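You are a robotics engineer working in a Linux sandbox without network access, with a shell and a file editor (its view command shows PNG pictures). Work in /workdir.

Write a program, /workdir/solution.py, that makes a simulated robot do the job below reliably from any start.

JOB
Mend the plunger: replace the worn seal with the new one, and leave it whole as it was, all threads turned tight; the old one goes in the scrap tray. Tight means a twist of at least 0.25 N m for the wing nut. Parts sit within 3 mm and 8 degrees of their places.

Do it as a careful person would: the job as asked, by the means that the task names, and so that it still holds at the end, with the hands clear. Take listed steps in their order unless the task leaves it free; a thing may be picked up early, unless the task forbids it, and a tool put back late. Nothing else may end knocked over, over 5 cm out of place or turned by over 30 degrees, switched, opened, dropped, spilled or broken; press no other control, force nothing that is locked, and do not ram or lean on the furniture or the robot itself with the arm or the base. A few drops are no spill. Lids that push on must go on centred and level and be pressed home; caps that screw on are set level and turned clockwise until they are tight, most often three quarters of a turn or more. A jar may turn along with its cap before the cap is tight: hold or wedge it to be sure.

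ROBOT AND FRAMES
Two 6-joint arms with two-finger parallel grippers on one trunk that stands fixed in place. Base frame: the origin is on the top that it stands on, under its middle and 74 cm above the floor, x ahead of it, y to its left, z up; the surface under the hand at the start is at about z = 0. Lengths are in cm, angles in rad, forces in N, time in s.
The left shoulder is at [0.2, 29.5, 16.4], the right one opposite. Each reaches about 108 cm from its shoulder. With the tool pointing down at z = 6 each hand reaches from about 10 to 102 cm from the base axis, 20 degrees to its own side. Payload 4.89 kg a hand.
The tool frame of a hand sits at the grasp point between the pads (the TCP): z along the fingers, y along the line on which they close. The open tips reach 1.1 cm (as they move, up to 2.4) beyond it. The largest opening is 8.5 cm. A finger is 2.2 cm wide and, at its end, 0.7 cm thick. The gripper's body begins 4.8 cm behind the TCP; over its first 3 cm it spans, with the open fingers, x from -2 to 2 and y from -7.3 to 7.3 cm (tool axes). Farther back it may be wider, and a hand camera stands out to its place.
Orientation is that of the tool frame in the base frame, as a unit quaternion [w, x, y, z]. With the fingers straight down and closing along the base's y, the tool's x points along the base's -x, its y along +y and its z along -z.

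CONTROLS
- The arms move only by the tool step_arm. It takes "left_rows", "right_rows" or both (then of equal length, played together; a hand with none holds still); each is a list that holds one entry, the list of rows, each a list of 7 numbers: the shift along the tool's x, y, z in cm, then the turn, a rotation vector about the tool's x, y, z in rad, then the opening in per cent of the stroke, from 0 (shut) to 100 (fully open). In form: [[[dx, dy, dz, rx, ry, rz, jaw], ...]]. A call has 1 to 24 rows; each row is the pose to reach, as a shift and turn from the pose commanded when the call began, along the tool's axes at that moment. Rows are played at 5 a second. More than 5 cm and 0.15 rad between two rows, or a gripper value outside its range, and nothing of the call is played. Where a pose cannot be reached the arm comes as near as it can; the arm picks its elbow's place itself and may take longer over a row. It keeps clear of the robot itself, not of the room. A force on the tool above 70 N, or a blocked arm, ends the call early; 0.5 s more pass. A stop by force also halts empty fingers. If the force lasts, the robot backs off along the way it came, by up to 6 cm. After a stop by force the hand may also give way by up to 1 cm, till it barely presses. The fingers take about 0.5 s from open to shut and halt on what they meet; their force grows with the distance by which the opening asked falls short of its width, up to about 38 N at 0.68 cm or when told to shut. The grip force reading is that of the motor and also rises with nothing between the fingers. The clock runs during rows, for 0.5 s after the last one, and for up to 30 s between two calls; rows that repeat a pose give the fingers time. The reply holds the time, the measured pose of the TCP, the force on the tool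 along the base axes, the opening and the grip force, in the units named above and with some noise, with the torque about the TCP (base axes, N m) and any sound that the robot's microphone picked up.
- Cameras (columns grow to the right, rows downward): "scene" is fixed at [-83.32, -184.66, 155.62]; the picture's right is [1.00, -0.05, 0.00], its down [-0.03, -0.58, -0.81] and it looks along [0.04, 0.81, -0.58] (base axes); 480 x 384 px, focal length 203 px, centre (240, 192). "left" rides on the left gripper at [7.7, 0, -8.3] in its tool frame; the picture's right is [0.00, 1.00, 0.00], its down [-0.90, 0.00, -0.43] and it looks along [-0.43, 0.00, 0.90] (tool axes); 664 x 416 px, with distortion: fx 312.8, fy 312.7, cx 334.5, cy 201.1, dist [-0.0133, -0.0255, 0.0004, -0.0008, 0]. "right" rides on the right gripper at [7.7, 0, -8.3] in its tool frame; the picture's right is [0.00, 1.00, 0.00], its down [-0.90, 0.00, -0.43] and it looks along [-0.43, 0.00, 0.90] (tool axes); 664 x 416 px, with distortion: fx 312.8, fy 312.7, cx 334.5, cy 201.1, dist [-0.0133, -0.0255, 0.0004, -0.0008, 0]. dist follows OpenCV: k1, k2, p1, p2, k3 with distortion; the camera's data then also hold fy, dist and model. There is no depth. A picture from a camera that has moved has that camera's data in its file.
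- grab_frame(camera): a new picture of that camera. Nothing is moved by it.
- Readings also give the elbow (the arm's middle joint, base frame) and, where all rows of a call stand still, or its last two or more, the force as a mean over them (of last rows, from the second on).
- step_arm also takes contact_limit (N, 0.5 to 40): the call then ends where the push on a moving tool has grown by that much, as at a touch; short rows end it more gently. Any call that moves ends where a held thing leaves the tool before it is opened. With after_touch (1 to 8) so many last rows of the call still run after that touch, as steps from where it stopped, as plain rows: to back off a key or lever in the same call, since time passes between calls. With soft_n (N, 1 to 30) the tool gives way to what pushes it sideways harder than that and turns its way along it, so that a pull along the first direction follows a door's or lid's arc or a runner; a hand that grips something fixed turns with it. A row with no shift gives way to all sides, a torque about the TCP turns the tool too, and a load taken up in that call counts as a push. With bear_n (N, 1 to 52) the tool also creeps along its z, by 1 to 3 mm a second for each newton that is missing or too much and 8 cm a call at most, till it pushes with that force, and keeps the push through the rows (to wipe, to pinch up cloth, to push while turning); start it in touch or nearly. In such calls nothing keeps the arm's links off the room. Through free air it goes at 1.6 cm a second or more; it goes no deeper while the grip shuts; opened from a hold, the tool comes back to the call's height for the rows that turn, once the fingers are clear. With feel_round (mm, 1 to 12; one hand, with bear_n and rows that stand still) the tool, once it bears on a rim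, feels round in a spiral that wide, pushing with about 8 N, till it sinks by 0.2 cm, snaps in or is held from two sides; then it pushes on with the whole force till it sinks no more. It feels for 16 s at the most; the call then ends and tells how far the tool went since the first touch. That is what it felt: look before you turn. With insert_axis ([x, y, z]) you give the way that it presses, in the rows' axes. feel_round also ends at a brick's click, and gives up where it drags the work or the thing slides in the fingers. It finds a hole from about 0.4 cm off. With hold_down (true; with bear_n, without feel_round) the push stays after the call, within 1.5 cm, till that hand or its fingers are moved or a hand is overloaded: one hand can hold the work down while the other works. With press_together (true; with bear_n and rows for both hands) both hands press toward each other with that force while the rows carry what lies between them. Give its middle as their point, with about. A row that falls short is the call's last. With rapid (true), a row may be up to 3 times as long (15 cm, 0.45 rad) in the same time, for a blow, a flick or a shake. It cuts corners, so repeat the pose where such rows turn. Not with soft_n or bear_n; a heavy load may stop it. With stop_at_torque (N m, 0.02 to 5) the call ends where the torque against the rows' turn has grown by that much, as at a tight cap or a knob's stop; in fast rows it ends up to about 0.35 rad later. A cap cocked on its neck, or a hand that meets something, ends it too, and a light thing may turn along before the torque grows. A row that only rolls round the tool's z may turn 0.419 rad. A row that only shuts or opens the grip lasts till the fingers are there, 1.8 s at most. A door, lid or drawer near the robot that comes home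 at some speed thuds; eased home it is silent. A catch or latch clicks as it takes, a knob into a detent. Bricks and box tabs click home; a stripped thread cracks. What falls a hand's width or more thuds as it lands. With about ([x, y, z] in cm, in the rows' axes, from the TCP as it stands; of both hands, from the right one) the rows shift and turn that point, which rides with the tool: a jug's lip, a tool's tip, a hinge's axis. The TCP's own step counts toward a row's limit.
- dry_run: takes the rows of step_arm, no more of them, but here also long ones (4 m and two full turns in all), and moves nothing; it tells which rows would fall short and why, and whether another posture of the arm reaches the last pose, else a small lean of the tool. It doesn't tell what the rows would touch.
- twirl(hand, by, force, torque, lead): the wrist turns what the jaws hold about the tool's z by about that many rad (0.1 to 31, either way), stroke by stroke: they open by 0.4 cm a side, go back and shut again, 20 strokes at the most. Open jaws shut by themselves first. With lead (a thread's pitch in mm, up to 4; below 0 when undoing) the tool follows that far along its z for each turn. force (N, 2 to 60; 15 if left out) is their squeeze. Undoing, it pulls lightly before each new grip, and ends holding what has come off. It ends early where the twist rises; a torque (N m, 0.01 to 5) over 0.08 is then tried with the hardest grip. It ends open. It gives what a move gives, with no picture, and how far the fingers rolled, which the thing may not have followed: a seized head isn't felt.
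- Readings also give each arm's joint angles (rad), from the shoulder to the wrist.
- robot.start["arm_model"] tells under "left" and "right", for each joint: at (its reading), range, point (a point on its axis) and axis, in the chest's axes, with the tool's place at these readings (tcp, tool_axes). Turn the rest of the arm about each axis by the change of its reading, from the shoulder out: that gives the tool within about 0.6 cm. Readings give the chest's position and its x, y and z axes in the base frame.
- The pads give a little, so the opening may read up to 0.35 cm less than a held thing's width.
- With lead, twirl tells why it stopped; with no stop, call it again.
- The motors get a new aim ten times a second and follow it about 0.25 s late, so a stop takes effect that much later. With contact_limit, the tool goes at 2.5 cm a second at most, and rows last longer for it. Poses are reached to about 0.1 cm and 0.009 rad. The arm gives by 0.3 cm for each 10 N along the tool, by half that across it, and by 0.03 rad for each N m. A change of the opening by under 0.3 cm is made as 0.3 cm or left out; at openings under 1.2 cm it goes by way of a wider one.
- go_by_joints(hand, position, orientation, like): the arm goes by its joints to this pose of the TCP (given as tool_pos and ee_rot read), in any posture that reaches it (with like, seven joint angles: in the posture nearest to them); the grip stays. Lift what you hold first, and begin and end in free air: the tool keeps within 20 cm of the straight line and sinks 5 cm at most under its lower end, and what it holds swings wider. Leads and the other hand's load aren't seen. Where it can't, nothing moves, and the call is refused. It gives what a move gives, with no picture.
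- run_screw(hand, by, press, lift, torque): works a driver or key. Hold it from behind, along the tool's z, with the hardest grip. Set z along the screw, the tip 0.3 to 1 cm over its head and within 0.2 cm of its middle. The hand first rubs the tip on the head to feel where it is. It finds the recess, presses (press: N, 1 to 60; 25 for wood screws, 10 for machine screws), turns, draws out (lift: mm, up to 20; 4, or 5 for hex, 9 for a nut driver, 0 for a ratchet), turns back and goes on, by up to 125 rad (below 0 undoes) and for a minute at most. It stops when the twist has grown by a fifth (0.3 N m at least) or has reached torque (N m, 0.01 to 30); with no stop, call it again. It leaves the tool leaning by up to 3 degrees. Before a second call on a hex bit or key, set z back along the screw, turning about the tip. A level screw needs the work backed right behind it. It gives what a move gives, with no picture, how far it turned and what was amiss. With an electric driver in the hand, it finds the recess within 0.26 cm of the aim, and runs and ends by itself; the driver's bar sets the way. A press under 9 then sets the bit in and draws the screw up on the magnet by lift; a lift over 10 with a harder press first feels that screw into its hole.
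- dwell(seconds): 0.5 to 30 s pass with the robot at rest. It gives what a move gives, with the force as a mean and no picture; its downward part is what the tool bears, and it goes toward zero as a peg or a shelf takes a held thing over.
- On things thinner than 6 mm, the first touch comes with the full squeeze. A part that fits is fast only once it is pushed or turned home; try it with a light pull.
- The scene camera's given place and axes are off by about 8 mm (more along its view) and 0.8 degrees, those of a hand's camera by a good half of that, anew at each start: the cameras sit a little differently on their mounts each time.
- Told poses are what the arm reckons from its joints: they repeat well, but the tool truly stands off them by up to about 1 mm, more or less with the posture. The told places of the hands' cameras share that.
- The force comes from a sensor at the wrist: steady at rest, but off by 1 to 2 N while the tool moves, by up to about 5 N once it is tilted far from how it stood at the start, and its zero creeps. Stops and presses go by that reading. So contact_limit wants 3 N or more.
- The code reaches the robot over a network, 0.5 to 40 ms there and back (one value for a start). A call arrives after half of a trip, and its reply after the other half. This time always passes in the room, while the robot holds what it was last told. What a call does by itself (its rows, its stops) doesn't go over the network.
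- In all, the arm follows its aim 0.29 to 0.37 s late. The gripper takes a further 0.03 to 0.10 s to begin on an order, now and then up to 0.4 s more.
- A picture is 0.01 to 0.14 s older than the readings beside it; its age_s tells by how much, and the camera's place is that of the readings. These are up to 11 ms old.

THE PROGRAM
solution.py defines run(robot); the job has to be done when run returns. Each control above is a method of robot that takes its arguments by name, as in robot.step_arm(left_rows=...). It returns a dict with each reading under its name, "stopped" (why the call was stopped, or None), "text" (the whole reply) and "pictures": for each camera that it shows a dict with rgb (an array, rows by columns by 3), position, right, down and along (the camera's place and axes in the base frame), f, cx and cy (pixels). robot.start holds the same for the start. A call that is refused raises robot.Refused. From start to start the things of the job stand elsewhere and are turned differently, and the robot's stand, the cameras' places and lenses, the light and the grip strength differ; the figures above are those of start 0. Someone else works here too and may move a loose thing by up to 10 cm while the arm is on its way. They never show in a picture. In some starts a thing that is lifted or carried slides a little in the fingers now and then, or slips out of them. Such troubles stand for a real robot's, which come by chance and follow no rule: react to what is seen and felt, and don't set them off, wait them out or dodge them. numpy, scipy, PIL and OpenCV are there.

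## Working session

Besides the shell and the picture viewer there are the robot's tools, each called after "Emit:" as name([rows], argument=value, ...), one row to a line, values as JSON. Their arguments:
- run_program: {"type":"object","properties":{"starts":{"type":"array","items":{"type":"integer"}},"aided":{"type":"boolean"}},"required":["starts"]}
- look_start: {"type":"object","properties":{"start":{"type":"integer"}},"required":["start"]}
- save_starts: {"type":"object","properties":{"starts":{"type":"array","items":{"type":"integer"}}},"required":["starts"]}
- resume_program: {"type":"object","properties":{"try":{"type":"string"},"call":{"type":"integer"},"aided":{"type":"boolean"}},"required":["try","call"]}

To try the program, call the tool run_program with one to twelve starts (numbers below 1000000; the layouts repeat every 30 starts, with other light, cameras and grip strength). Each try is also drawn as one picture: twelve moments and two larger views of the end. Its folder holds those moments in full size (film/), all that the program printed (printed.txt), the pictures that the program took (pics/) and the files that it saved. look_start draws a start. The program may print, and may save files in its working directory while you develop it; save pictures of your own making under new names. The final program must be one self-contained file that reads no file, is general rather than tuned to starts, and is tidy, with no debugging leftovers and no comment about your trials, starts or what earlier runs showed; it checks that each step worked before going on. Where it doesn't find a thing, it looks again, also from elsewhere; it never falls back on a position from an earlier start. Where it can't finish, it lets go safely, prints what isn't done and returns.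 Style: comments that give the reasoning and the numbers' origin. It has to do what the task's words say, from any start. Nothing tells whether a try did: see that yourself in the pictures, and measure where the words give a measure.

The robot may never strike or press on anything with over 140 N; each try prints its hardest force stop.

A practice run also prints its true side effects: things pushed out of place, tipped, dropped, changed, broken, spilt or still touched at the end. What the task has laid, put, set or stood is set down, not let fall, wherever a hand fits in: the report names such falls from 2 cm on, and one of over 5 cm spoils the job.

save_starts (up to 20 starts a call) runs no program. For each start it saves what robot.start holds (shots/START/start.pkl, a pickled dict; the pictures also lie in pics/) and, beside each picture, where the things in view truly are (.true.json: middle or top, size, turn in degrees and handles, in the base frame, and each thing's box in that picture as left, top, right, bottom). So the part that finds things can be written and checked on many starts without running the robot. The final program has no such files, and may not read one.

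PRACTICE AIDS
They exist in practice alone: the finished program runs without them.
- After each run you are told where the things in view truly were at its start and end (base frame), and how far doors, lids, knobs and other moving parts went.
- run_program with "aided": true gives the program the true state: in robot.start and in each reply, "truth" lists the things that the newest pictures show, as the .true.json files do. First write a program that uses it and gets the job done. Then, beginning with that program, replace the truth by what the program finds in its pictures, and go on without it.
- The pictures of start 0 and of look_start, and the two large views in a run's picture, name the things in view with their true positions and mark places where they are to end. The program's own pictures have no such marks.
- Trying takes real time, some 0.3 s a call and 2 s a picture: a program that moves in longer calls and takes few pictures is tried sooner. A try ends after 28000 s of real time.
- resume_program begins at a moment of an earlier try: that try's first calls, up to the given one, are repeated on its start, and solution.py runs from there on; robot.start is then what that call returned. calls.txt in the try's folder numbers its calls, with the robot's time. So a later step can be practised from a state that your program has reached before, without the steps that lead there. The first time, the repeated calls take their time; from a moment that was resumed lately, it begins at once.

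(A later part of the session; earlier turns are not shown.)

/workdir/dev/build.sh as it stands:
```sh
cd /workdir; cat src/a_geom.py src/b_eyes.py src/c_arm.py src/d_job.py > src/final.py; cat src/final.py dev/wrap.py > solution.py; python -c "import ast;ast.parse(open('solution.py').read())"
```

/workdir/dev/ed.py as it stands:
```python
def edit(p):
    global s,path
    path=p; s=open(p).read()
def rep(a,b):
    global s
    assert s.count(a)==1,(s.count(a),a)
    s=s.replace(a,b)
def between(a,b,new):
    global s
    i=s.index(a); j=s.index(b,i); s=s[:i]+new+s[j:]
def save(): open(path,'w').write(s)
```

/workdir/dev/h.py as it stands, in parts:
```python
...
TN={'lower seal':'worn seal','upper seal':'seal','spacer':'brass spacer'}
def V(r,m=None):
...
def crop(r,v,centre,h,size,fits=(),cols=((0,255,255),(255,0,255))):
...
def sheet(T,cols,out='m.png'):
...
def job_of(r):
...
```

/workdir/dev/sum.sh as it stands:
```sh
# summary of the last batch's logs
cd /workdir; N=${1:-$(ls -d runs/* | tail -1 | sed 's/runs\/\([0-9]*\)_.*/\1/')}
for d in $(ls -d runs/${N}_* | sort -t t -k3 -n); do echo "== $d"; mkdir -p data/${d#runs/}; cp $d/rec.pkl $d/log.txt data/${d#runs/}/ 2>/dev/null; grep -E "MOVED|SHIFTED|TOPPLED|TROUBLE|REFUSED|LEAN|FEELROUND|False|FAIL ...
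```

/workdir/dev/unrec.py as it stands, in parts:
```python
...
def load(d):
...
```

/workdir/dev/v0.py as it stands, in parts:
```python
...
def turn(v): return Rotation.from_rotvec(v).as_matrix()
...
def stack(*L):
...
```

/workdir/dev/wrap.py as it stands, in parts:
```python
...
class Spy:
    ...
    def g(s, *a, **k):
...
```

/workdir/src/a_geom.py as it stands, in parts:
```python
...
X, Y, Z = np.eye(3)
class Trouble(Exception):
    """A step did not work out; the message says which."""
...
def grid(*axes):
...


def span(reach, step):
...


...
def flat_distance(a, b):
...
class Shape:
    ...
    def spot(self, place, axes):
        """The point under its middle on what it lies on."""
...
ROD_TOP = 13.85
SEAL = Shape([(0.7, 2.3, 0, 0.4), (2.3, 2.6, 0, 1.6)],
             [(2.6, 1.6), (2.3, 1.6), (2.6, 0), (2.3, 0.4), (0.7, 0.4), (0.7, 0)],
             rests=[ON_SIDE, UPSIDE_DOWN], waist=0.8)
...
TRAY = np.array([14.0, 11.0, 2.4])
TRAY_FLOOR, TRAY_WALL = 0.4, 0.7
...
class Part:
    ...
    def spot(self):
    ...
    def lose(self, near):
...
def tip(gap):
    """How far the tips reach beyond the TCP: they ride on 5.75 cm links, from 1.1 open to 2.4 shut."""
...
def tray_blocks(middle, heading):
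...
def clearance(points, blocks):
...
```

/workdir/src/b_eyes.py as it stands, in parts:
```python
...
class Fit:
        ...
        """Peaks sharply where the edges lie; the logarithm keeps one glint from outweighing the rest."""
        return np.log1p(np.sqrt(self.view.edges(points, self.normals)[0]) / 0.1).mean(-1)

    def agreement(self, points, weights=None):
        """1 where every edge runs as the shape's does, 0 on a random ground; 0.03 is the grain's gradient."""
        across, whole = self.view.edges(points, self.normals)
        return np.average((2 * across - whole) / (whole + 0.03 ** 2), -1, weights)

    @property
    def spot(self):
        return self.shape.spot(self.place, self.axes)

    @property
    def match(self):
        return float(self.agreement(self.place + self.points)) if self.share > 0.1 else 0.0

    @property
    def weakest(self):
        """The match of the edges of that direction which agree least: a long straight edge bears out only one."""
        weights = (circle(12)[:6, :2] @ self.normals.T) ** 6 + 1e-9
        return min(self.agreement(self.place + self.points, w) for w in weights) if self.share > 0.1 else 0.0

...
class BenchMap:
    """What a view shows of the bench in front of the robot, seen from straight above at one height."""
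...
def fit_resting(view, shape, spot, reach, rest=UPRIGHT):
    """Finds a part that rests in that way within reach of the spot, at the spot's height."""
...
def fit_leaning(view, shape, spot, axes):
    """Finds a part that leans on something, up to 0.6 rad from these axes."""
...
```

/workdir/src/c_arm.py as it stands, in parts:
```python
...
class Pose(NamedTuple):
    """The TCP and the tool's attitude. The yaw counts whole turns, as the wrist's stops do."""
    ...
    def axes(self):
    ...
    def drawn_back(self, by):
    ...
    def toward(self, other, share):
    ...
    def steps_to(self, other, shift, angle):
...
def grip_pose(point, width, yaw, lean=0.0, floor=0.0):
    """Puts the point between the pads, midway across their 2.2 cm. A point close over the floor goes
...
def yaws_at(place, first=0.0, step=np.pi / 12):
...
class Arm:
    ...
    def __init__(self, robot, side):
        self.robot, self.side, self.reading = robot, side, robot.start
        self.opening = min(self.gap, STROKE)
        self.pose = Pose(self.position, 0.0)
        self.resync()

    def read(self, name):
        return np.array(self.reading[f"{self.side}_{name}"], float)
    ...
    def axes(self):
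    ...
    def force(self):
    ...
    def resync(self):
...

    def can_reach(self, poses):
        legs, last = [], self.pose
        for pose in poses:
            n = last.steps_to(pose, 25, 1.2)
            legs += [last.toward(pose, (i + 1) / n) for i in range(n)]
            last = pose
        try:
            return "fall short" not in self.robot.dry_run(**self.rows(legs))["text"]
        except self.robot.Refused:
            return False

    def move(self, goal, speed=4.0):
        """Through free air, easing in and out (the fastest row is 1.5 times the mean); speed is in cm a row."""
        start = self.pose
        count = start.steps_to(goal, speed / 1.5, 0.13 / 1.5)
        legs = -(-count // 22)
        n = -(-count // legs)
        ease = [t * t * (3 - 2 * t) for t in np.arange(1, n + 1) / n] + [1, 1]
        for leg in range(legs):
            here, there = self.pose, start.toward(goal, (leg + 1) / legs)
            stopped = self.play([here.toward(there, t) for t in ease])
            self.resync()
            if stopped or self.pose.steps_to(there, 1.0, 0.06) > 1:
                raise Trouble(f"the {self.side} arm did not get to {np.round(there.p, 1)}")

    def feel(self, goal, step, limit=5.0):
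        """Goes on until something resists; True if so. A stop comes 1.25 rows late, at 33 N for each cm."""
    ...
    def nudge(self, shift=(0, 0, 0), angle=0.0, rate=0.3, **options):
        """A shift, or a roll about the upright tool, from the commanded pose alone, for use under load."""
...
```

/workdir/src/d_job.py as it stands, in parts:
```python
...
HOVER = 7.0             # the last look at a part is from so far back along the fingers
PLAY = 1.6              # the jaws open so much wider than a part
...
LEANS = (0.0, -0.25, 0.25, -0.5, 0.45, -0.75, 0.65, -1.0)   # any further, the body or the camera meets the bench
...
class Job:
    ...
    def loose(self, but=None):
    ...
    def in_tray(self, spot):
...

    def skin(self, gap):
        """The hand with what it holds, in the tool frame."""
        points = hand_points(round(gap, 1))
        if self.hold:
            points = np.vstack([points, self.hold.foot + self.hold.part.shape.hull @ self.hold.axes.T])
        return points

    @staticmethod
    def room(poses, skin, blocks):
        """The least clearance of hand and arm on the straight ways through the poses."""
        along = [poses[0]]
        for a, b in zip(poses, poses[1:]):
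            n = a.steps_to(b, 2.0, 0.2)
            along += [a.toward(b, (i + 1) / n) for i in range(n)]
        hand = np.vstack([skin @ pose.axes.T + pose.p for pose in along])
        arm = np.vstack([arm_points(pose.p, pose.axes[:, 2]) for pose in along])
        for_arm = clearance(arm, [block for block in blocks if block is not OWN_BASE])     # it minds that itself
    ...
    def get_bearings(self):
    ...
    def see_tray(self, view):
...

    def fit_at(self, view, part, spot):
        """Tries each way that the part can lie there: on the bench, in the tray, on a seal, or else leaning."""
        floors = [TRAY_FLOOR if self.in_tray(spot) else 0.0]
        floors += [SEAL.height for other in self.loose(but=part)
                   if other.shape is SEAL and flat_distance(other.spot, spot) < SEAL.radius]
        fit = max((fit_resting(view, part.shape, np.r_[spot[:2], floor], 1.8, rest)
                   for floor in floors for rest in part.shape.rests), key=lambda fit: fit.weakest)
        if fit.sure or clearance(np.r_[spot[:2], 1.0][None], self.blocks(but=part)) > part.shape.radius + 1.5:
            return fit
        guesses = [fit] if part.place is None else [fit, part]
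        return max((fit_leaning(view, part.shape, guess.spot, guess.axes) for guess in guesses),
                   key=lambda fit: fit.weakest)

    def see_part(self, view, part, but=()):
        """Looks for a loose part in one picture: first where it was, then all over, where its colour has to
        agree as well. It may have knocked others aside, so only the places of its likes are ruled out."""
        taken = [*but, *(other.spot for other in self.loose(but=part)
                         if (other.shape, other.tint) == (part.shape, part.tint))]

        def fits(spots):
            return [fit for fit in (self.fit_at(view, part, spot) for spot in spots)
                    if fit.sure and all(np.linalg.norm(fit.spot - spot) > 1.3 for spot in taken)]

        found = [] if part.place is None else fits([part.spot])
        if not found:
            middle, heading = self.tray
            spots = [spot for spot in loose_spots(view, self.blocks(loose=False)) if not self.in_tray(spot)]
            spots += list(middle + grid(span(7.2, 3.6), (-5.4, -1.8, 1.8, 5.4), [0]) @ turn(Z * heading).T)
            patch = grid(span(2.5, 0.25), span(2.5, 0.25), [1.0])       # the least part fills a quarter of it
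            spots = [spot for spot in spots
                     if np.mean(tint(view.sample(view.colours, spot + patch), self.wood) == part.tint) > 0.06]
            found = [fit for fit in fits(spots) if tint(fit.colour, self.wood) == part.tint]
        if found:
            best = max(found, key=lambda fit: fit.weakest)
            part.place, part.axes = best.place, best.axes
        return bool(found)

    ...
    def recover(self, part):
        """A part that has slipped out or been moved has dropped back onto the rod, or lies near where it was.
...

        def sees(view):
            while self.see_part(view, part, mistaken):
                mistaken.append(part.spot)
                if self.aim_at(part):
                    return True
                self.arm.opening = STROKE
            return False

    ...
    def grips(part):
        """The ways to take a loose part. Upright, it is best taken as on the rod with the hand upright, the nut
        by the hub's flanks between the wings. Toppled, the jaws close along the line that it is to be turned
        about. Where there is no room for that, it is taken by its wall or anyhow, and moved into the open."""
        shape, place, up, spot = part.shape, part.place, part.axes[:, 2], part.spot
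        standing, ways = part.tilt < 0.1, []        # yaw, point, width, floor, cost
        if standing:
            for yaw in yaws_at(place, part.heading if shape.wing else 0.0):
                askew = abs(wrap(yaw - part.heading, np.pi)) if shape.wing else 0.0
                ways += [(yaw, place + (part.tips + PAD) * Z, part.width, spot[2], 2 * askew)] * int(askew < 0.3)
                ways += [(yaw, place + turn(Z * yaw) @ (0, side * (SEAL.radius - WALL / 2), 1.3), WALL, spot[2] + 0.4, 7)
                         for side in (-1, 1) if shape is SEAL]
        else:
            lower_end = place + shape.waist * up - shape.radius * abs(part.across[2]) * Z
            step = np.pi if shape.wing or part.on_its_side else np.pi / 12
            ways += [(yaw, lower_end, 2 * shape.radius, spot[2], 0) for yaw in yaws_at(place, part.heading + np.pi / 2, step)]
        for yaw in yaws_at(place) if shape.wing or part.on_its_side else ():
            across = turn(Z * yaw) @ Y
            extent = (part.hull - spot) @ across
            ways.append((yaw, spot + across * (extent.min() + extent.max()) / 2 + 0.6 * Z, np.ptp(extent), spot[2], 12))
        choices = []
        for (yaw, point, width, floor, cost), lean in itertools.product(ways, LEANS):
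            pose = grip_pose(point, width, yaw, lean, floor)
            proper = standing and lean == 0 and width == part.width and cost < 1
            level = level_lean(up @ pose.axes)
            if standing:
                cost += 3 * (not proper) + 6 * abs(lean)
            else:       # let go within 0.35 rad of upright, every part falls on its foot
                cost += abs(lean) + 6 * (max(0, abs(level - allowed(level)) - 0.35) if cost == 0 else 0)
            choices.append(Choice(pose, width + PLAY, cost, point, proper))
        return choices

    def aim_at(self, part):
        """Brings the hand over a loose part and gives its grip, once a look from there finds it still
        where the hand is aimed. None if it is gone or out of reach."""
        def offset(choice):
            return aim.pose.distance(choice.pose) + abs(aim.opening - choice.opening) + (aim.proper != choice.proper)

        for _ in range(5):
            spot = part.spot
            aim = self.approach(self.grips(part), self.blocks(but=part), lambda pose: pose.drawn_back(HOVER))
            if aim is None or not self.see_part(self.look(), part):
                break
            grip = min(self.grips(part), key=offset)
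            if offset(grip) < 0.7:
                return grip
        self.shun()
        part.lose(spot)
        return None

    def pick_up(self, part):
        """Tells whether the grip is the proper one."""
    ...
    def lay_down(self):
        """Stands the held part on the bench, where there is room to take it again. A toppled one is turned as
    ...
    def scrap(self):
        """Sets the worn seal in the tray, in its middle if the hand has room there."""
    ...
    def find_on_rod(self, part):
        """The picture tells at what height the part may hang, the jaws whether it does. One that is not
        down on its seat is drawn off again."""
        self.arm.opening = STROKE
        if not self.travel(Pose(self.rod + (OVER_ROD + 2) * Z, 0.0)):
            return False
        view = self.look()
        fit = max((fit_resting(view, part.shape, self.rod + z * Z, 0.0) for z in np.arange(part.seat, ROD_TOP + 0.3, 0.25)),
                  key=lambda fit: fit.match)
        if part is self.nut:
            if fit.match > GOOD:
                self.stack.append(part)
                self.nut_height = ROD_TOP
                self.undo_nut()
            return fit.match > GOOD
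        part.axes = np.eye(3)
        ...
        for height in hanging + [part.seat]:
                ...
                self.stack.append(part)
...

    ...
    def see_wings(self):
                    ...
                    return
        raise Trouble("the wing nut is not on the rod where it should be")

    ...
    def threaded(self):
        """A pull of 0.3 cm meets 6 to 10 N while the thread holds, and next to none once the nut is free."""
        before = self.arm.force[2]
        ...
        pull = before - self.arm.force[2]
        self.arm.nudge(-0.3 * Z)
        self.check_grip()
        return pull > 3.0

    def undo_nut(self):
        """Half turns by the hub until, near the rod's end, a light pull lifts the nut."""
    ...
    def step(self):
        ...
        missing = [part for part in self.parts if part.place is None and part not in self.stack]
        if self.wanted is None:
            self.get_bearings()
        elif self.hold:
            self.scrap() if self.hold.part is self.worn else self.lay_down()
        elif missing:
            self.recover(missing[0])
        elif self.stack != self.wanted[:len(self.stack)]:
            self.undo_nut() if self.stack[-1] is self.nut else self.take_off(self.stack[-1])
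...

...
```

```bash
cd /workdir && cat > /tmp/e.py <<'EOF'
exec(open('dev/ed.py').read())
edit('src/c_arm.py')
rep('''        self.pose = Pose(self.position, 0.0)
        self.resync()
''','''        self.pose = Pose(self.position, 0.0)
        self.unloaded = 0.0     # the upward force as last read in free air: the sensor's zero creeps
        self.resync()
''')
between('    def can_reach(self, poses):','        try:\n            return "fall short"','''    def can_reach(self, poses):
        """Has the way through the poses checked at as many points as one call takes."""
        for shift in (4, 8, 16, 32):
            legs = [a.toward(b, t) for a, b in zip([self.pose, *poses], poses)
                    for t in np.linspace(0, 1, a.steps_to(b, shift, shift / 20) + 1)[1:]]
            if len(legs) <= 24:
                break
''')
rep('''                raise Trouble(f"the {self.side} arm did not get to {np.round(there.p, 1)}")
''','''                raise Trouble(f"the {self.side} arm did not get to {np.round(there.p, 1)}")
        self.unloaded = self.force[2]
''')
save()

edit('src/d_job.py')
between('    def fit_at(self, view, part, spot):','    def see_part(','''    def fit_at(self, view, part, spot):
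        """Tries each way that the part can lie there: on the bench, in the tray, on a seal, or leaning on
        something nearby. A leaning fit is freer, so it has to match better by 0.05."""
        floors = [TRAY_FLOOR if self.in_tray(spot) else 0.0]
        floors += [SEAL.height for other in self.loose(but=part)
                   if other.shape is SEAL and flat_distance(other.spot, spot) < SEAL.radius]
        fits = [fit_resting(view, part.shape, np.r_[spot[:2], floor], 1.8, rest)
                for floor in floors for rest in part.shape.rests]
        flat = max(fits, key=lambda fit: fit.weakest)
        guesses = [fit for fit in fits if fit.match > 0.4] + [part] * (part.place is not None)
        blocks = self.blocks(but=part)
        leaning = [fit_leaning(view, part.shape, guess.spot, guess.axes) for guess in guesses
                   if clearance(guess.spot + Z[None], blocks) < part.shape.radius + 1]
        return max([flat] + [fit for fit in leaning if fit.match > flat.match + 0.05], key=lambda fit: fit.weakest)

''')
rep('''        def sees(view):
            while self.see_part(view, part, mistaken):''','''        def sees(view):
            self.see_tray(view)
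            while self.see_part(view, part, mistaken):''')
between('''        for yaw in yaws_at(place) if shape.wing or part.on_its_side else ():''','''        choices = []
''','''        for floor in (spot[2], TRAY[2] + 0.2) if shape.wing or part.on_its_side else ():    # low, or over the tray's rim
            hull = part.hull[part.hull[:, 2] > floor + 0.7]
            for yaw in yaws_at(place) if len(hull) else ():
                middle, across = hull.mean(0), turn(Z * yaw) @ Y
                extent = (hull - middle) @ across
                middle += across * (extent.min() + extent.max()) / 2
                ways.append((yaw, np.r_[middle[:2], floor + 0.6], np.ptp(extent), floor, 12 + floor))
''')
between('''    @staticmethod
    def grips(part):''','''        """The ways to take''','''    def grips(self, part):
''')
rep('''        about. Where there is no room for that, it is taken by its wall or anyhow, and moved into the open."""''',
'''        about. Where there is no room for that, it is taken by its wall or anyhow, and moved into the open.
        The tray's wall must never be between the jaws."""''')
rep('''        choices = []
        for (yaw, point, width, floor, cost), lean in itertools.product(ways, LEANS):
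            pose = grip_pose(point, width, yaw, lean, floor)
''','''        choices, walls = [], tray_blocks(*self.tray)
        for (yaw, point, width, floor, cost), lean in itertools.product(ways, LEANS):
            pose = grip_pose(point, width, yaw, lean, floor)
            if clearance(pose.p + grid((-1.1, 0, 1.1), span(width / 2, 0.5), [tip(width)]) @ pose.axes.T, walls) < 0:
                continue
''')
rep('''            grip = min(self.grips(part), key=offset)
            if offset(grip) < 0.7:''','''            grip = min(self.grips(part), key=offset, default=None)
            if grip and offset(grip) < 0.7:''')
rep('''                self.nut_height = ROD_TOP
                self.undo_nut()
''','''                self.nut_height = min(ROD_TOP, fit.place[2] + 0.25)     # rather too high: the pull is tried sooner
                self.undo_nut()
''')
rep('''        raise Trouble("the wing nut is not on the rod where it should be")''','''        self.stack.remove(self.nut)
        self.nut.lose(self.rod)
        raise Trouble("the wing nut is not on the rod where it should be")''')
between('''        """A pull of 0.3 cm meets''','''        self.arm.nudge(-0.3 * Z)''','''        """A pull of 0.3 cm meets 4.5 to 9 N while the thread holds, and under 2 N once the nut is free."""
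        self.arm.nudge(0.3 * Z)
        pull = self.arm.unloaded - self.arm.force[2]
''')
rep('return pull > 3.0','return pull > 3.2')
rep('''        if self.wanted is None:
            self.get_bearings()
        elif self.hold:
            self.scrap() if self.hold.part is self.worn else self.lay_down()
        elif missing:
            self.recover(missing[0])
''','''        strays = [part for part in self.loose(but=self.worn) if self.in_tray(part.spot)]
        if self.wanted is None:
            self.get_bearings()
        elif self.hold:
            self.scrap() if self.hold.part is self.worn and not strays else self.lay_down()
        elif missing:
            self.recover(missing[0])
        elif strays:
            self.pick_up(strays[0])
''')
save()
EOF
python3 /tmp/e.py && sh dev/build.sh && cat > dev/t27.py <<'EOF'
exec(open('dev/h.py').read())
# see a leaning part in successive pictures, and list the grips that have room
for d,name,idx in (('036_start12','upper seal',(10,20,21,22)),('036_start7','lower seal',(10,11,12,13,14)),('036_start2','spacer',(14,17)),('036_start10','wing nut',(8,15,27)),('035_start23','wing nut',(8,9,10,24))):
    R=load('data/'+d); prior=None; wood=BenchMap(V(R[1],R[-1]['mount']),0.).wood
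    for i in idx:
        r=R[i]; v=V(r); j=job_of(r); j.wood=wood; p=j.by[name]; t=[t for q in R[i:i+4] for t in q['truth'] if t['name']==TN.get(name,name) and 'centre' in t][0]; c=np.array(t['centre'])
        p.place,p.axes=prior or (None,np.eye(3)); t0=time.time(); ok=j.see_part(v,p); t1=time.time()
        if not ok: print(d,i,'NONE'); continue
        prior=p.place,p.axes; B=j.blocks(but=p); G=j.grips(p)
        C=sorted([(g.cost,j.room([g.pose,g.pose.drawn_back(HOVER)],j.skin(g.opening),B),g) for g in G],key=lambda x:x[0]); C=[x for x in C if x[1]>.25]
        print(d,i,t['tilt'],'t%.0f e%.1f'%(np.degrees(p.tilt),np.linalg.norm(p.place+p.axes[:,2]*p.shape.height/2-c)),len(G),len(C),*['c%.1f r%.1f z%.1f w%.1f l%.1f;'%(a,b,g.point[2],g.opening-PLAY,g.pose.lean) for a,b,g in C[:2]],'%.0fs %.0fs'%(t1-t0,time.time()-t1))
EOF
python3 dev/t27.py
```

```text
036_start12 10 29 t155 e0.6 207 47 c14.6 r0.3 z3.2 w3.1 l0.0; c14.6 r0.9 z3.2 w3.2 l0.0; 7s 2s
036_start12 20 29 t156 e0.6 208 43 c14.6 r0.7 z3.2 w2.6 l0.0; c14.8 r0.8 z3.2 w2.5 l-0.2; 1s 2s
036_start12 21 29 t180 e1.1 12 0 2s 0s
036_start12 22 29 t29 e0.2 188 149 c14.6 r0.7 z3.2 w4.3 l0.0; c14.6 r0.6 z3.2 w3.8 l0.0; 3s 1s
036_start7 10 34 t180 e1.2 46 2 c9.5 r0.4 z0.8 w5.2 l0.2; c11.6 r0.4 z0.8 w5.2 l-0.2; 4s 0s
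036_start7 11 34 t144 e0.2 241 116 c3.7 r0.3 z2.1 w5.2 l0.7; c4.7 r0.4 z2.1 w5.2 l0.5; 1s 2s
036_start7 12 34 t90 e0.8 253 125 c0.5 r0.3 z2.6 w5.2 l0.5; c0.9 r0.3 z2.6 w5.2 l-0.5; 2s 2s
036_start7 13 NONE
036_start7 14 34 t159 e11.6 179 71 c14.6 r0.6 z3.2 w4.4 l0.0; c14.6 r0.7 z3.2 w4.0 l0.0; 25s 1s
036_start2 14 90 t90 e0.1 290 147 c14.6 r0.7 z3.2 w4.4 l0.0; c14.6 r0.7 z3.2 w4.5 l0.0; 4s 2s
036_start2 17 90 t90 e0.1 293 147 c14.6 r0.7 z3.2 w4.4 l0.0; c14.6 r0.7 z3.2 w4.5 l0.0; 2s 2s
036_start10 8 NONE
036_start10 15 NONE
036_start10 27 NONE
035_start23 8 156 t158 e0.1 170 84 c14.6 r0.4 z3.2 w2.3 l0.0; c14.6 r0.3 z3.2 w2.3 l0.0; 13s 1s
035_start23 9 156 t157 e0.2 170 85 c14.6 r0.5 z3.2 w2.2 l0.0; c14.6 r0.4 z3.2 w2.3 l0.0; 4s 1s
035_start23 10 156 t160 e0.1 170 85 c14.6 r0.4 z3.2 w2.3 l0.0; c14.6 r0.4 z3.2 w2.4 l0.0; 5s 1s
035_start23 24 157 t158 e0.2 172 83 c14.6 r0.3 z3.2 w2.3 l0.0; c14.6 r0.3 z3.2 w2.5 l0.0; 4s 1s
```

```bash
cd /workdir && cat > /tmp/e.py <<'EOF'
exec(open('dev/ed.py').read())
edit('src/b_eyes.py')
rep('''    @property
    def match(self):''','''    @property
    def hull(self):
        return self.shape.hull @ self.axes.T + self.place

    @property
    def match(self):''')
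save()
edit('src/d_job.py')
between('    def fit_at(self, view, part, spot):','    def see_part(','''    def fit_at(self, view, part, spot, expected=False):
        """Tries each way that the part can lie there: on the bench, in the tray or on a seal, and where it
        would touch something, leaning. At the spot where it is expected, no guess is passed over."""
        floors = [TRAY_FLOOR if self.in_tray(spot) else 0.0]
        floors += [SEAL.height for other in self.loose(but=part)
                   if other.shape is SEAL and flat_distance(other.spot, spot) < SEAL.radius]
        fits = sorted((fit_resting(view, part.shape, np.r_[spot[:2], floor], 1.8, rest)
                       for floor in floors for rest in part.shape.rests), key=lambda fit: -fit.weakest)
        guesses = fits + [part] if expected else fits[:1] + [fit for fit in fits[1:] if fit.match > 0.4]
        blocks = self.blocks(but=part)
        fits += [fit_leaning(view, part.shape, guess.spot, guess.axes) for guess in guesses
                 if clearance(guess.hull, blocks) < 0.5]
        return max(fits, key=lambda fit: fit.weakest)

''')
rep('''        def fits(spots):
            return [fit for fit in (self.fit_at(view, part, spot) for spot in spots)
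                    if fit.sure and all(np.linalg.norm(fit.spot - spot) > 1.3 for spot in taken)]

        found = [] if part.place is None else fits([part.spot])
''','''        def fits(spots, expected=False):
            return [fit for fit in (self.fit_at(view, part, spot, expected) for spot in spots)
                    if fit.sure and all(np.linalg.norm(fit.spot - spot) > 1.3 for spot in taken)]

        found = [] if part.place is None else fits([part.spot], expected=True)
''')
rep('''            hull = part.hull[part.hull[:, 2] > floor + 0.7]
            for yaw in yaws_at(place) if len(hull) else ():
''','''            hull = part.hull[part.hull[:, 2] > floor]
            for yaw in yaws_at(place) if part.hull[:, 2].max() > floor + 0.8 else ():
''')
save()
EOF
python3 /tmp/e.py && sh dev/build.sh && python3 dev/t27.py
```

```text
036_start12 10 29 t155 e0.6 204 63 c14.6 r0.7 z3.2 w4.6 l0.0; c14.6 r0.7 z3.2 w5.0 l0.0; 8s 1s
036_start12 20 29 t156 e0.6 206 63 c14.6 r0.7 z3.2 w4.8 l0.0; c14.6 r0.7 z3.2 w4.9 l0.0; 1s 1s
036_start12 21 29 t36 e0.1 197 145 c14.6 r0.8 z3.2 w5.1 l0.0; c14.6 r0.7 z3.2 w4.9 l0.0; 2s 1s
036_start12 22 29 t29 e0.2 196 141 c14.6 r0.8 z3.2 w5.1 l0.0; c14.6 r0.7 z3.2 w4.8 l0.0; 2s 1s
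036_start7 10 34 t180 e1.2 46 2 c9.5 r0.4 z0.8 w5.2 l0.2; c11.6 r0.4 z0.8 w5.2 l-0.2; 3s 0s
036_start7 11 34 t35 e0.2 237 74 c0.0 r0.7 z2.1 w5.2 l0.0; c0.0 r0.7 z2.1 w5.2 l0.0; 2s 2s
036_start7 12 34 t39 e0.2 241 84 c0.0 r0.7 z2.1 w5.2 l0.0; c0.0 r0.7 z2.1 w5.2 l0.0; 2s 2s
036_start7 13 34 t38 e0.2 240 77 c0.0 r0.8 z2.1 w5.2 l0.0; c0.0 r0.8 z2.1 w5.2 l0.0; 2s 2s
036_start7 14 34 t38 e0.2 241 83 c0.0 r0.7 z2.1 w5.2 l0.0; c0.0 r0.7 z2.1 w5.2 l0.0; 2s 2s
036_start2 14 90 t87 e0.1 292 147 c14.6 r0.7 z3.2 w4.8 l0.0; c14.6 r0.7 z3.2 w4.9 l0.0; 5s 2s
036_start2 17 90 t90 e0.1 292 147 c14.6 r0.7 z3.2 w4.7 l0.0; c14.6 r0.7 z3.2 w4.8 l0.0; 1s 2s
036_start10 8 37 t33 e0.1 217 123 c14.6 r0.6 z3.2 w3.3 l0.0; c14.6 r0.7 z3.2 w4.0 l0.0; 9s 1s
036_start10 15 37 t33 e0.2 212 123 c14.6 r0.6 z3.2 w3.3 l0.0; c14.6 r0.7 z3.2 w4.0 l0.0; 4s 1s
036_start10 27 37 t35 e0.1 203 123 c14.6 r0.6 z3.2 w3.4 l0.0; c14.6 r0.7 z3.2 w4.1 l0.0; 8s 1s
035_start23 8 156 t158 e0.1 171 83 c14.6 r0.4 z3.2 w2.3 l0.0; c14.6 r0.4 z3.2 w2.7 l0.0; 14s 1s
035_start23 9 156 t157 e0.2 170 83 c14.6 r0.3 z3.2 w2.5 l0.0; c14.6 r0.4 z3.2 w2.6 l0.0; 4s 1s
035_start23 10 156 t160 e0.1 171 84 c14.6 r0.4 z3.2 w2.3 l0.0; c14.6 r0.4 z3.2 w2.7 l0.0; 8s 1s
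035_start23 24 157 t158 e0.2 175 83 c14.6 r0.3 z3.2 w2.3 l0.0; c14.6 r0.4 z3.2 w2.8 l0.0; 8s 1s
```

```bash
cd /workdir && python3 - <<'EOF'
exec(open('dev/ed.py').read())
edit('src/d_job.py')
rep('''                ways.append((yaw, np.r_[middle[:2], floor + 0.6], np.ptp(extent), floor, 12 + floor))
''','''                width = np.ptp(extent)      # the narrower, the less it turns as the jaws shut
                ways.append((yaw, np.r_[middle[:2], floor + 0.6], width, floor, 10 + floor + width))
''')
save()
EOF
sh dev/build.sh; cat src/final.py dev/wrap.py dev/e16.py > solution.py
```

```text
(no output)
```

Emit:
run_program(starts=[2,5,7,10,12,23], aided=true)

```text
start 2: the program ran to its end; ended at 1225 s after 392 calls; force stops 0; side effects: none; picture: runs/037_start2/film.png
truly, at the start (base frame, cm): brass spacer middle [30.0, -12.0, 8.4], turned -90.0 degrees; worn seal middle [30.0, -12.0, 7.4], turned -90.0 degrees; scrap tray top [30.8, 24.2, 0.4], turned -115.0 degrees; leaflet middle [53.6, -14.3, 13.3], turned -109.0 degrees; scrap tray middle [30.8, 24.2, 1.2], turned -115.0 degrees
truly, at the end (base frame, cm): 
Mishap: the spacer slipped out.
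Mishap: the lower seal was not found.
Mishap: the lower seal was not found.
Mishap: the lower seal was not found.
Mishap: the lower seal was not found.
Mishap: the lower seal was not found.
Mishap: the lower seal was not found.
Not done: the worn seal is not in the scrap tray; the plunger is not rebuilt on the new seal; the wing nut is not tightened; the last look is lacking.

start 5: the program ran to its end; ended at 878 s after 397 calls; force stops 0; side effects: none; picture: runs/037_start5/film.png
truly, at the start (base frame, cm): new seal middle [24.5, 5.2, 0.8], turned 153.0 degrees; brass spacer middle [30.0, -7.0, 8.4], turned -90.0 degrees; seal middle [30.0, -7.0, 10.6], turned -90.0 degrees; follower middle [30.0, -7.0, 11.5], turned -90.0 degrees; wing nut middle [30.0, -7.0, 14.2], turned -90.0 degrees; worn seal middle [30.0, -7.0, 7.4], turned -90.0 degrees; scrap tray top [29.4, 29.9, 0.4], turned -92.0 degrees; leaflet middle [48.3, -6.7, 13.3], turned -99.0 degrees; scrap tray middle [29.4, 29.9, 1.2], turned -92.0 degrees
truly, at the end (base frame, cm): new seal middle [30.1, -7.1, 7.4], turned 146.0 degrees; brass spacer middle [30.0, -7.1, 8.4], turned -124.0 degrees; seal middle [30.1, -7.0, 10.6], turned -127.0 degrees; follower middle [30.0, -6.9, 11.5], turned -106.0 degrees; wing nut middle [30.0, -7.0, 14.2], turned 103.0 degrees; worn seal middle [29.4, 29.7, 1.2], turned -92.0 degrees; scrap tray top [29.4, 29.9, 0.4], turned -92.0 degrees; scrap tray middle [29.4, 29.9, 1.2], turned -92.0 degrees; leaflet middle [48.3, -6.7, 13.3], turned -99.0 degrees
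Mishap: the lower seal could not be gripped.
Mishap: the upper seal could not be gripped.
Done: the new seal is in, the wing nut tight and the worn seal in the scrap tray.

start 7: the program ran to its end; ended at 1689 s after 683 calls; force stops 0; side effects: none; picture: runs/037_start7/film.png
truly, at the start (base frame, cm): brass spacer middle [25.0, -7.0, 8.4], turned -90.0 degrees; seal middle [25.0, -7.0, 10.6], turned -90.0 degrees; follower middle [25.0, -7.0, 11.5], turned -90.0 degrees; wing nut middle [25.0, -7.0, 14.2], turned -90.0 degrees; worn seal middle [25.0, -7.0, 7.4], turned -90.0 degrees; scrap tray top [30.5, 18.9, 0.4], turned -110.0 degrees; leaflet middle [46.1, -28.6, 13.3], turned -88.0 degrees
truly, at the end (base frame, cm): new seal middle [25.0, -6.9, 7.4], turned -69.0 degrees; brass spacer middle [25.0, -6.9, 8.4], turned -142.0 degrees; seal middle [25.0, -7.0, 10.6], turned -105.0 degrees; follower middle [25.0, -7.0, 11.5], turned 86.0 degrees; wing nut middle [25.0, -7.0, 14.2], turned 110.0 degrees; worn seal middle [30.8, 19.0, 1.2], turned 113.0 degrees; scrap tray top [30.5, 18.9, 0.4], turned -110.0 degrees; scrap tray middle [30.5, 18.9, 1.2], turned -110.0 degrees
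Mishap: the spacer is not where the hand can take it.
Mishap: the spacer was not found.
Mishap: the spacer is not where the hand can take it.
Mishap: the spacer was not found.
Mishap: the spacer was not found.
Mishap: the spacer is not where the hand can take it.
Mishap: the spacer was not found.
Mishap: the spacer is not where the hand can take it.
Mishap: the spacer was not found.
Mishap: the lower seal is not where the hand can take it.
Done: the new seal is in, the wing nut tight and the worn seal in the scrap tray.

start 10: the program ran to its end; ended at 1623 s after 620 calls; force stops 0; side effects: none; picture: runs/037_start10/film.png
truly, at the start (base frame, cm): new seal middle [26.3, -9.1, 0.8], turned 95.0 degrees; brass spacer middle [30.0, 3.0, 8.4], turned -90.0 degrees; seal middle [30.0, 3.0, 10.6], turned -90.0 degrees; follower middle [30.0, 3.0, 11.5], turned -90.0 degrees; wing nut middle [30.0, 3.0, 14.2], turned -90.0 degrees; worn seal middle [30.0, 3.0, 7.4], turned -90.0 degrees; scrap tray top [38.5, 35.4, 0.4], turned -90.0 degrees; leaflet middle [52.3, -12.5, 13.3], turned -70.0 degrees; scrap tray middle [38.5, 35.4, 1.2], turned -90.0 degrees
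truly, at the end (base frame, cm): new seal middle [30.0, 3.0, 7.4], turned 95.0 degrees; brass spacer middle [29.9, 3.0, 8.4], turned -128.0 degrees; seal middle [30.0, 3.1, 10.6], turned 2.0 degrees; follower middle [29.9, 3.0, 11.5], turned -87.0 degrees; wing nut middle [30.0, 3.0, 14.2], turned 104.0 degrees; worn seal middle [38.4, 35.4, 1.2], turned -104.0 degrees; scrap tray top [38.5, 35.4, 0.4], turned -90.0 degrees; scrap tray middle [38.5, 35.4, 1.2], turned -90.0 degrees
Mishap: the upper seal was not found.
Mishap: the upper seal was not found.
Mishap: the upper seal is not where the hand can take it.
Mishap: the upper seal was not found.
Mishap: the upper seal was not found.
Mishap: the upper seal was not found.
Mishap: the upper seal slipped out.
Done: the new seal is in, the wing nut tight and the worn seal in the scrap tray.

start 12: the program ran to its end; ended at 1438 s after 626 calls; force stops 0; side effects: none; picture: runs/037_start12/film.png
truly, at the start (base frame, cm): new seal middle [25.3, -27.9, 0.8], turned -49.0 degrees; brass spacer middle [30.0, -7.0, 8.4], turned -90.0 degrees; seal middle [30.0, -7.0, 10.6], turned -90.0 degrees; follower middle [30.0, -7.0, 11.5], turned -90.0 degrees; wing nut middle [30.0, -7.0, 14.2], turned -90.0 degrees; worn seal middle [30.0, -7.0, 7.4], turned -90.0 degrees; scrap tray top [34.8, 14.3, 0.4], turned -125.0 degrees; leaflet middle [54.3, -23.2, 13.3], turned -84.0 degrees; scrap tray middle [34.8, 14.3, 1.2], turned -125.0 degrees
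truly, at the end (base frame, cm): new seal middle [29.9, -6.9, 7.4], turned -20.0 degrees; brass spacer middle [30.0, -7.0, 8.4], turned -90.0 degrees; seal middle [29.9, -7.0, 10.6], turned 162.0 degrees; follower middle [30.0, -7.0, 11.5], turned 171.0 degrees; wing nut middle [30.0, -7.0, 14.2], turned 90.0 degrees; worn seal middle [35.5, 14.8, 1.2], turned -140.0 degrees; scrap tray top [35.4, 14.9, 0.4], turned -122.0 degrees; scrap tray middle [35.4, 14.9, 1.2], turned -122.0 degrees; leaflet middle [54.3, -23.2, 13.3], turned -84.0 degrees
Mishap: the follower was not found.
Mishap: the follower was not found.
Mishap: the follower was not found.
Mishap: the follower was not found.
Mishap: the follower could not be gripped.
Mishap: the follower could not be gripped.
Mishap: the upper seal could not be gripped.
Done: the new seal is in, the wing nut tight and the worn seal in the scrap tray.

start 23: the program ran to its end; ended at 840 s after 384 calls; force stops 0; side effects: none; picture: runs/037_start23/film.png
truly, at the start (base frame, cm): brass spacer middle [20.0, -12.0, 8.4], turned -90.0 degrees; seal middle [20.0, -12.0, 10.6], turned -90.0 degrees; follower middle [20.0, -12.0, 11.5], turned -90.0 degrees; wing nut middle [20.0, -12.0, 14.2], turned -90.0 degrees; worn seal middle [20.0, -12.0, 7.4], turned -90.0 degrees; scrap tray top [29.2, -7.2, 0.4], turned 96.0 degrees; leaflet middle [48.7, -25.4, 13.3], turned -93.0 degrees; scrap tray middle [29.2, -7.2, 1.2], turned 96.0 degrees
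truly, at the end (base frame, cm): new seal middle [20.0, -12.0, 7.4], turned -169.0 degrees; brass spacer middle [20.0, -12.0, 8.4], turned -76.0 degrees; seal middle [20.1, -12.0, 10.6], turned -134.0 degrees; follower middle [20.0, -12.0, 11.5], turned -87.0 degrees; wing nut middle [20.0, -12.0, 14.2], turned 100.0 degrees; worn seal middle [28.9, -7.3, 1.2], turned 50.0 degrees; scrap tray top [29.1, -7.2, 0.4], turned 96.0 degrees; scrap tray middle [29.1, -7.2, 1.2], turned 96.0 degrees; leaflet middle [48.7, -25.4, 13.3], turned -93.0 degrees
Mishap: the new seal slipped out.
Done: the new seal is in, the wing nut tight and the worn seal in the scrap tray.
```

```bash
cd /workdir && sh dev/sum.sh 037 1 1 | tail -1; for s in 2 7 10 12; do echo == $s; grep  "see .*True\|NOTE drop\|TROUBLE\|approach None" data/037_start$s/log.txt | cut -c1-140 | uniq | sed -n '2,$p' | head -22; done
```

```text
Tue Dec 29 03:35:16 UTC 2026
== 2
[137 292]   NOTE drop spacer [30.66 16.89  0.  ]
[143 299]   see spacer True [31.94 19.58  0.42] tilt 92 m 0.82 w 0.79 TOPPLED pic 8 err [ 0.14 -0.02] true tilt 90
[146 307]   see spacer True [31.87 19.61  0.39] tilt 92 m 0.77 w 0.74 TOPPLED pic 9 err [0.07 0.01] true tilt 90
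[148 307]   see spacer True [31.87 19.61  0.4 ] tilt 88 m 0.78 w 0.72 TOPPLED pic 10 err [0.07 0.01] true tilt 90
[152 319] TROUBLE in pick_up the right arm did not get to [31.8 19.6  9. ] [31.89 19.55  8.92]
[156 325]   see spacer True [31.72 19.62  0.4 ] tilt 90 m 0.73 w 0.65 TOPPLED pic 11 err [ 0.12 -0.08] true tilt 90
[159 333]   see spacer True [31.64 19.69  0.39] tilt 91 m 0.77 w 0.74 TOPPLED pic 12 err [ 0.04 -0.01] true tilt 90
[162 338]   see spacer True [31.67 19.69  0.38] tilt 91 m 0.78 w 0.72 TOPPLED pic 13 err [ 0.07 -0.01] true tilt 90
[185 395]   NOTE drop lower seal [32.01 29.71  0.  ]
[191 403]   see lower seal True [31.78 29.32  0.  ] tilt 180 m 0.81 w 0.77 TOPPLED pic 14 err [ 1.78 41.22] true tilt 0
[191 403]   approach None 
[202 437]   see lower seal True [ 31.78 -25.96   0.  ] tilt 180 m 0.57 w 0.47 TOPPLED pic 17 err [  1.78 -14.06] true tilt 0
[215 493]   see lower seal True [31.31 30.12 -1.16] tilt 146 m 0.85 w 0.80 TOPPLED pic 21 err [ 1.31 42.02] true tilt 0
[215 493]   approach None 
[218 510] TROUBLE in search the lower seal was not found [ 16.78 -13.99  39.08]
[222 526]   see lower seal True [31.73 29.27  0.89] tilt 10 m 0.81 w 0.77 TOPPLED pic 23 err [ 1.73 41.17] true tilt 0
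[222 526]   approach None 
[227 542]   see lower seal True [32.17 29.19 -0.62] tilt 164 m 0.87 w 0.84 TOPPLED pic 24 err [ 2.17 41.09] true tilt 0
[227 542]   approach None 
[233 566]   see lower seal True [ 31.82 -25.99   0.  ] tilt 180 m 0.57 w 0.45 TOPPLED pic 26 err [  1.82 -14.09] true tilt 0
[247 629]   see lower seal True [31.33 30.09 -1.14] tilt 144 m 0.87 w 0.83 TOPPLED pic 30 err [ 1.33 41.99] true tilt 0
[247 629]   approach None 
== 7
[105 216]   NOTE drop follower [36.12 25.36  0.  ]
[111 223]   see follower True [37.83 32.    0.  ] tilt 180 m 0.93 w 0.91 TOPPLED pic 8 err [1.93 6.6 ] true tilt 0
[114 231]   see follower True [37.84 31.93  0.  ] tilt 180 m 0.73 w 0.71 TOPPLED pic 9 err [1.94 6.53] true tilt 0
[155 333]   NOTE drop lower seal [35.55 24.57  0.  ]
[161 340]   see lower seal True [35.37 24.61  0.  ] tilt 180 m 0.90 w 0.86 TOPPLED pic 10 err [10.37 31.61] true tilt 0
[161 340]   approach None 
[161 340]   see lower seal True [37.76 32.52  0.  ] tilt 0 m 0.69 w 0.61  pic 10 err [12.76 39.52] true tilt 0
[164 361]   see lower seal True [37.8  32.55  0.2 ] tilt 6 m 0.51 w 0.45 TOPPLED pic 11 err [12.8  39.55] true tilt 0
[167 367]   see lower seal True [35.45 24.46  0.  ] tilt 180 m 0.72 w 0.66 SHIFTED pic 12 err [10.45 31.46] true tilt 0
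[167 367]   approach None 
[172 401]   see lower seal True [35.62 24.61  1.48] tilt 5 m 0.81 w 0.75  pic 13 err [10.62 31.61] true tilt 0
[175 412]   see lower seal True [35.52 24.46  0.5 ] tilt 171 m 0.87 w 0.84 TOPPLED pic 14 err [10.52 31.46] true tilt 0
[175 412]   approach None 
[181 433]   see lower seal True [14.54 -7.54  0.  ] tilt 0 m 0.64 w 0.60  pic 16 err [-10.46  -0.54] true tilt 0
[184 447]   see lower seal True [15.3  -7.45 -0.07] tilt 154 m 0.51 w 0.41 TOPPLED pic 17 err [-9.7  -0.45] true tilt 0
[187 453]   see lower seal True [15.56 -7.41  0.21] tilt 7 m 0.51 w 0.46 TOPPLED pic 18 err [-9.44 -0.41] true tilt 0
[190 458]   see lower seal True [15.56 -7.41  0.19] tilt 7 m 0.51 w 0.45 TOPPLED pic 19 err [-9.44 -0.41] true tilt 0
[207 496]   see new seal True [  9.61 -16.28   0.  ] tilt 0 m 0.85 w 0.83  pic 21 err [0.11 0.12] true tilt 0
[225 534] TROUBLE in pick_up the spacer is not where the hand can take it [14.97 -7.5  10.73]
[232 545]   see spacer True [29.79 18.12  1.6 ] tilt 0 m 0.92 w 0.91  pic 24 err [ 4.79 25.12] true tilt 0
[235 554]   see spacer True [29.86 18.83  0.35] tilt 2 m 0.93 w 0.91  pic 25 err [ 4.86 25.83] true tilt 0
[235 554]   approach None 
== 10
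[122 247]   NOTE drop upper seal [35.47 41.73  0.  ]
[133 256]   see upper seal True [35.97 44.05  0.  ] tilt 0 m 0.80 w 0.74  pic 8 err [0.37 2.35] true tilt 0
[137 272]   see upper seal True [35.55 42.31 -0.01] tilt 157 m 0.88 w 0.86 SHIFTED pic 9 err [-0.05  0.61] true tilt 0
[141 279]   see upper seal True [35.11 41.82  0.19] tilt 139 m 0.76 w 0.73 TOPPLED pic 10 err [-0.49  0.12] true tilt 0
[145 290]   see upper seal True [36.24 41.99 -0.35] tilt 154 m 0.85 w 0.83 SHIFTED pic 11 err [0.64 0.29] true tilt 0
[145 290]   approach None 
[145 290]   see upper seal True [35.34 42.03  0.75] tilt 40 m 0.75 w 0.70 TOPPLED pic 11 err [-0.26  0.33] true tilt 0
[148 304]   see upper seal True [35.69 42.23  0.22] tilt 161 m 0.85 w 0.78 TOPPLED pic 12 err [0.09 0.53] true tilt 0
[148 304]   approach None 
[154 330]   see upper seal True [26.23 -9.65  1.45] tilt 16 m 0.87 w 0.84 TOPPLED pic 14 err [ -9.37 -51.35] true tilt 0
[163 375] TROUBLE in search the upper seal was not found [ 16.8  -13.94  38.95]
[171 384]   see upper seal True [35.61 42.39  0.  ] tilt 180 m 0.90 w 0.88 TOPPLED pic 18 err [0.01 0.69] true tilt 0
[171 384]   approach None 
[174 398]   see upper seal True [35.97 44.03 -0.27] tilt 6 m 0.82 w 0.74 TOPPLED pic 19 err [0.37 2.33] true tilt 0
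[179 414]   see upper seal True [35.55 42.28  0.12] tilt 129 m 0.73 w 0.70 SHIFTED pic 20 err [-0.05  0.58] true tilt 0
[182 423]   see upper seal True [37.06 41.59  0.4 ] tilt 0 m 0.69 w 0.67 SHIFTED pic 21 err [ 1.46 -0.11] true tilt 0
[185 429]   see upper seal True [35.77 41.83  0.65] tilt 136 m 0.82 w 0.80 SHIFTED pic 22 err [0.17 0.13] true tilt 0
[189 443]   see upper seal True [34.96 41.45  0.6 ] tilt 7 m 0.85 w 0.84 TOPPLED pic 23 err [-0.64 -0.25] true tilt 0
[189 443]   approach None 
[202 500]   see upper seal True [25.66 -9.16  1.43] tilt 16 m 0.87 w 0.86 TOPPLED pic 27 err [ -9.94 -50.86] true tilt 0
[205 509] TROUBLE in search the upper seal was not found [25.64 -9.3  11.41]
[214 532]   see upper seal True [35.6  42.35  0.  ] tilt 180 m 0.91 w 0.89 TOPPLED pic 29 err [0.   0.65] true tilt 0
== 12
[91 188]   NOTE drop wing nut [31.07 17.71  0.  ]
[100 204]   see wing nut True [34.5  14.76  0.4 ] tilt 119 m 0.59 w 0.46 TOPPLED pic 9 err [-0.1  -0.04] true tilt 119
[104 227]   see wing nut True [34.55 14.79  0.4 ] tilt 119 m 0.67 w 0.64 TOPPLED pic 10 err [-0.05 -0.01] true tilt 119
[106 227]   see wing nut True [34.54 14.79  0.4 ] tilt 119 m 0.66 w 0.63 TOPPLED pic 11 err [-0.06 -0.01] true tilt 119
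[127 283]   NOTE drop follower [37.35 20.73  0.  ]
[133 290]   see follower True [37.46 20.81 -0.04] tilt 179 m 0.98 w 0.97 TOPPLED pic 12 err [ 0.06 -0.09] true tilt 0
[133 290]   approach None 
[146 324]   see follower True [38.16 21.92 -0.1 ] tilt 2 m 0.83 w 0.69  pic 16 err [0.76 1.02] true tilt 0
[148 324]   approach None 
[160 361] TROUBLE in search the follower was not found [ 16.84 -14.02  38.83]
[164 377]   see follower True [37.44 20.8  -0.03] tilt 179 m 0.97 w 0.97 TOPPLED pic 21 err [ 0.04 -0.1 ] true tilt 0
[164 377]   approach None 
[177 412]   see follower True [38.18 21.91 -0.12] tilt 3 m 0.83 w 0.70  pic 25 err [0.78 1.01] true tilt 0
[179 412]   approach None 
[191 450] TROUBLE in search the follower was not found [ 16.76 -13.91  38.98]
[195 466]   see follower True [37.45 20.8  -0.03] tilt 179 m 0.97 w 0.97 TOPPLED pic 30 err [ 0.05 -0.1 ] true tilt 0
[195 466]   approach None 
[208 504]   see follower True [38.17 21.9  -0.12] tilt 3 m 0.83 w 0.69  pic 34 err [0.77 1.  ] true tilt 0
[210 504]   approach None 
[222 542] TROUBLE in search the follower was not found [ 16.75 -14.03  38.94]
[226 559]   see follower True [37.46 20.79 -0.02] tilt 179 m 0.97 w 0.97 TOPPLED pic 39 err [ 0.06 -0.11] true tilt 0
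[226 559]   approach None 
```

```bash
cd /workdir && cat > dev/t28.py <<'EOF'
exec(open('dev/h.py').read())
T=[]
for d,c,idx in (('037_start2',(31.8,29.3,2),(14,21,24)),('037_start7',(35.5,24.5,2),(10,12,13,14)),('037_start7',(29.9,18.5,2),(24,25)),('037_start10',(35.6,42.2,2),(8,9,10,11,20,21)),('037_start12',(37.4,20.8,2),(12,16,13))):
    R=load('data/'+d)
    for i in idx:
        r=R[i]; v=V(r); c=np.array(c)
        t=[(t['name'],t['centre'],t['tilt']) for t in r['truth'] or [] if 'centre' in t and flat_distance(t['centre'],c)<4 and 'tray' not in t['name']]
        print(d,i,t)
        T.append(crop(r,v,c,int(2200/np.linalg.norm(v.eye-c)),240))
sheet(T,6)
EOF
python3 dev/t28.py
```

```text
037_start2 14 []
037_start2 21 []
037_start2 24 []
037_start7 10 []
037_start7 12 []
037_start7 13 []
037_start7 14 []
037_start7 24 []
037_start7 25 []
037_start10 8 [('seal', [35.6, 41.7, 3.2], 0)]
037_start10 9 [('seal', [35.6, 41.7, 3.2], 0)]
037_start10 10 [('seal', [35.6, 41.7, 3.2], 0)]
037_start10 11 [('seal', [35.6, 41.7, 3.2], 0)]
037_start10 20 [('seal', [35.6, 41.7, 3.2], 0)]
037_start10 21 [('seal', [35.6, 41.7, 3.2], 0)]
037_start12 12 [('follower', [37.4, 20.9, 3.7], 0)]
037_start12 16 [('follower', [37.4, 20.9, 3.7], 0)]
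037_start12 13 [('follower', [37.4, 20.9, 3.7], 0)]
```

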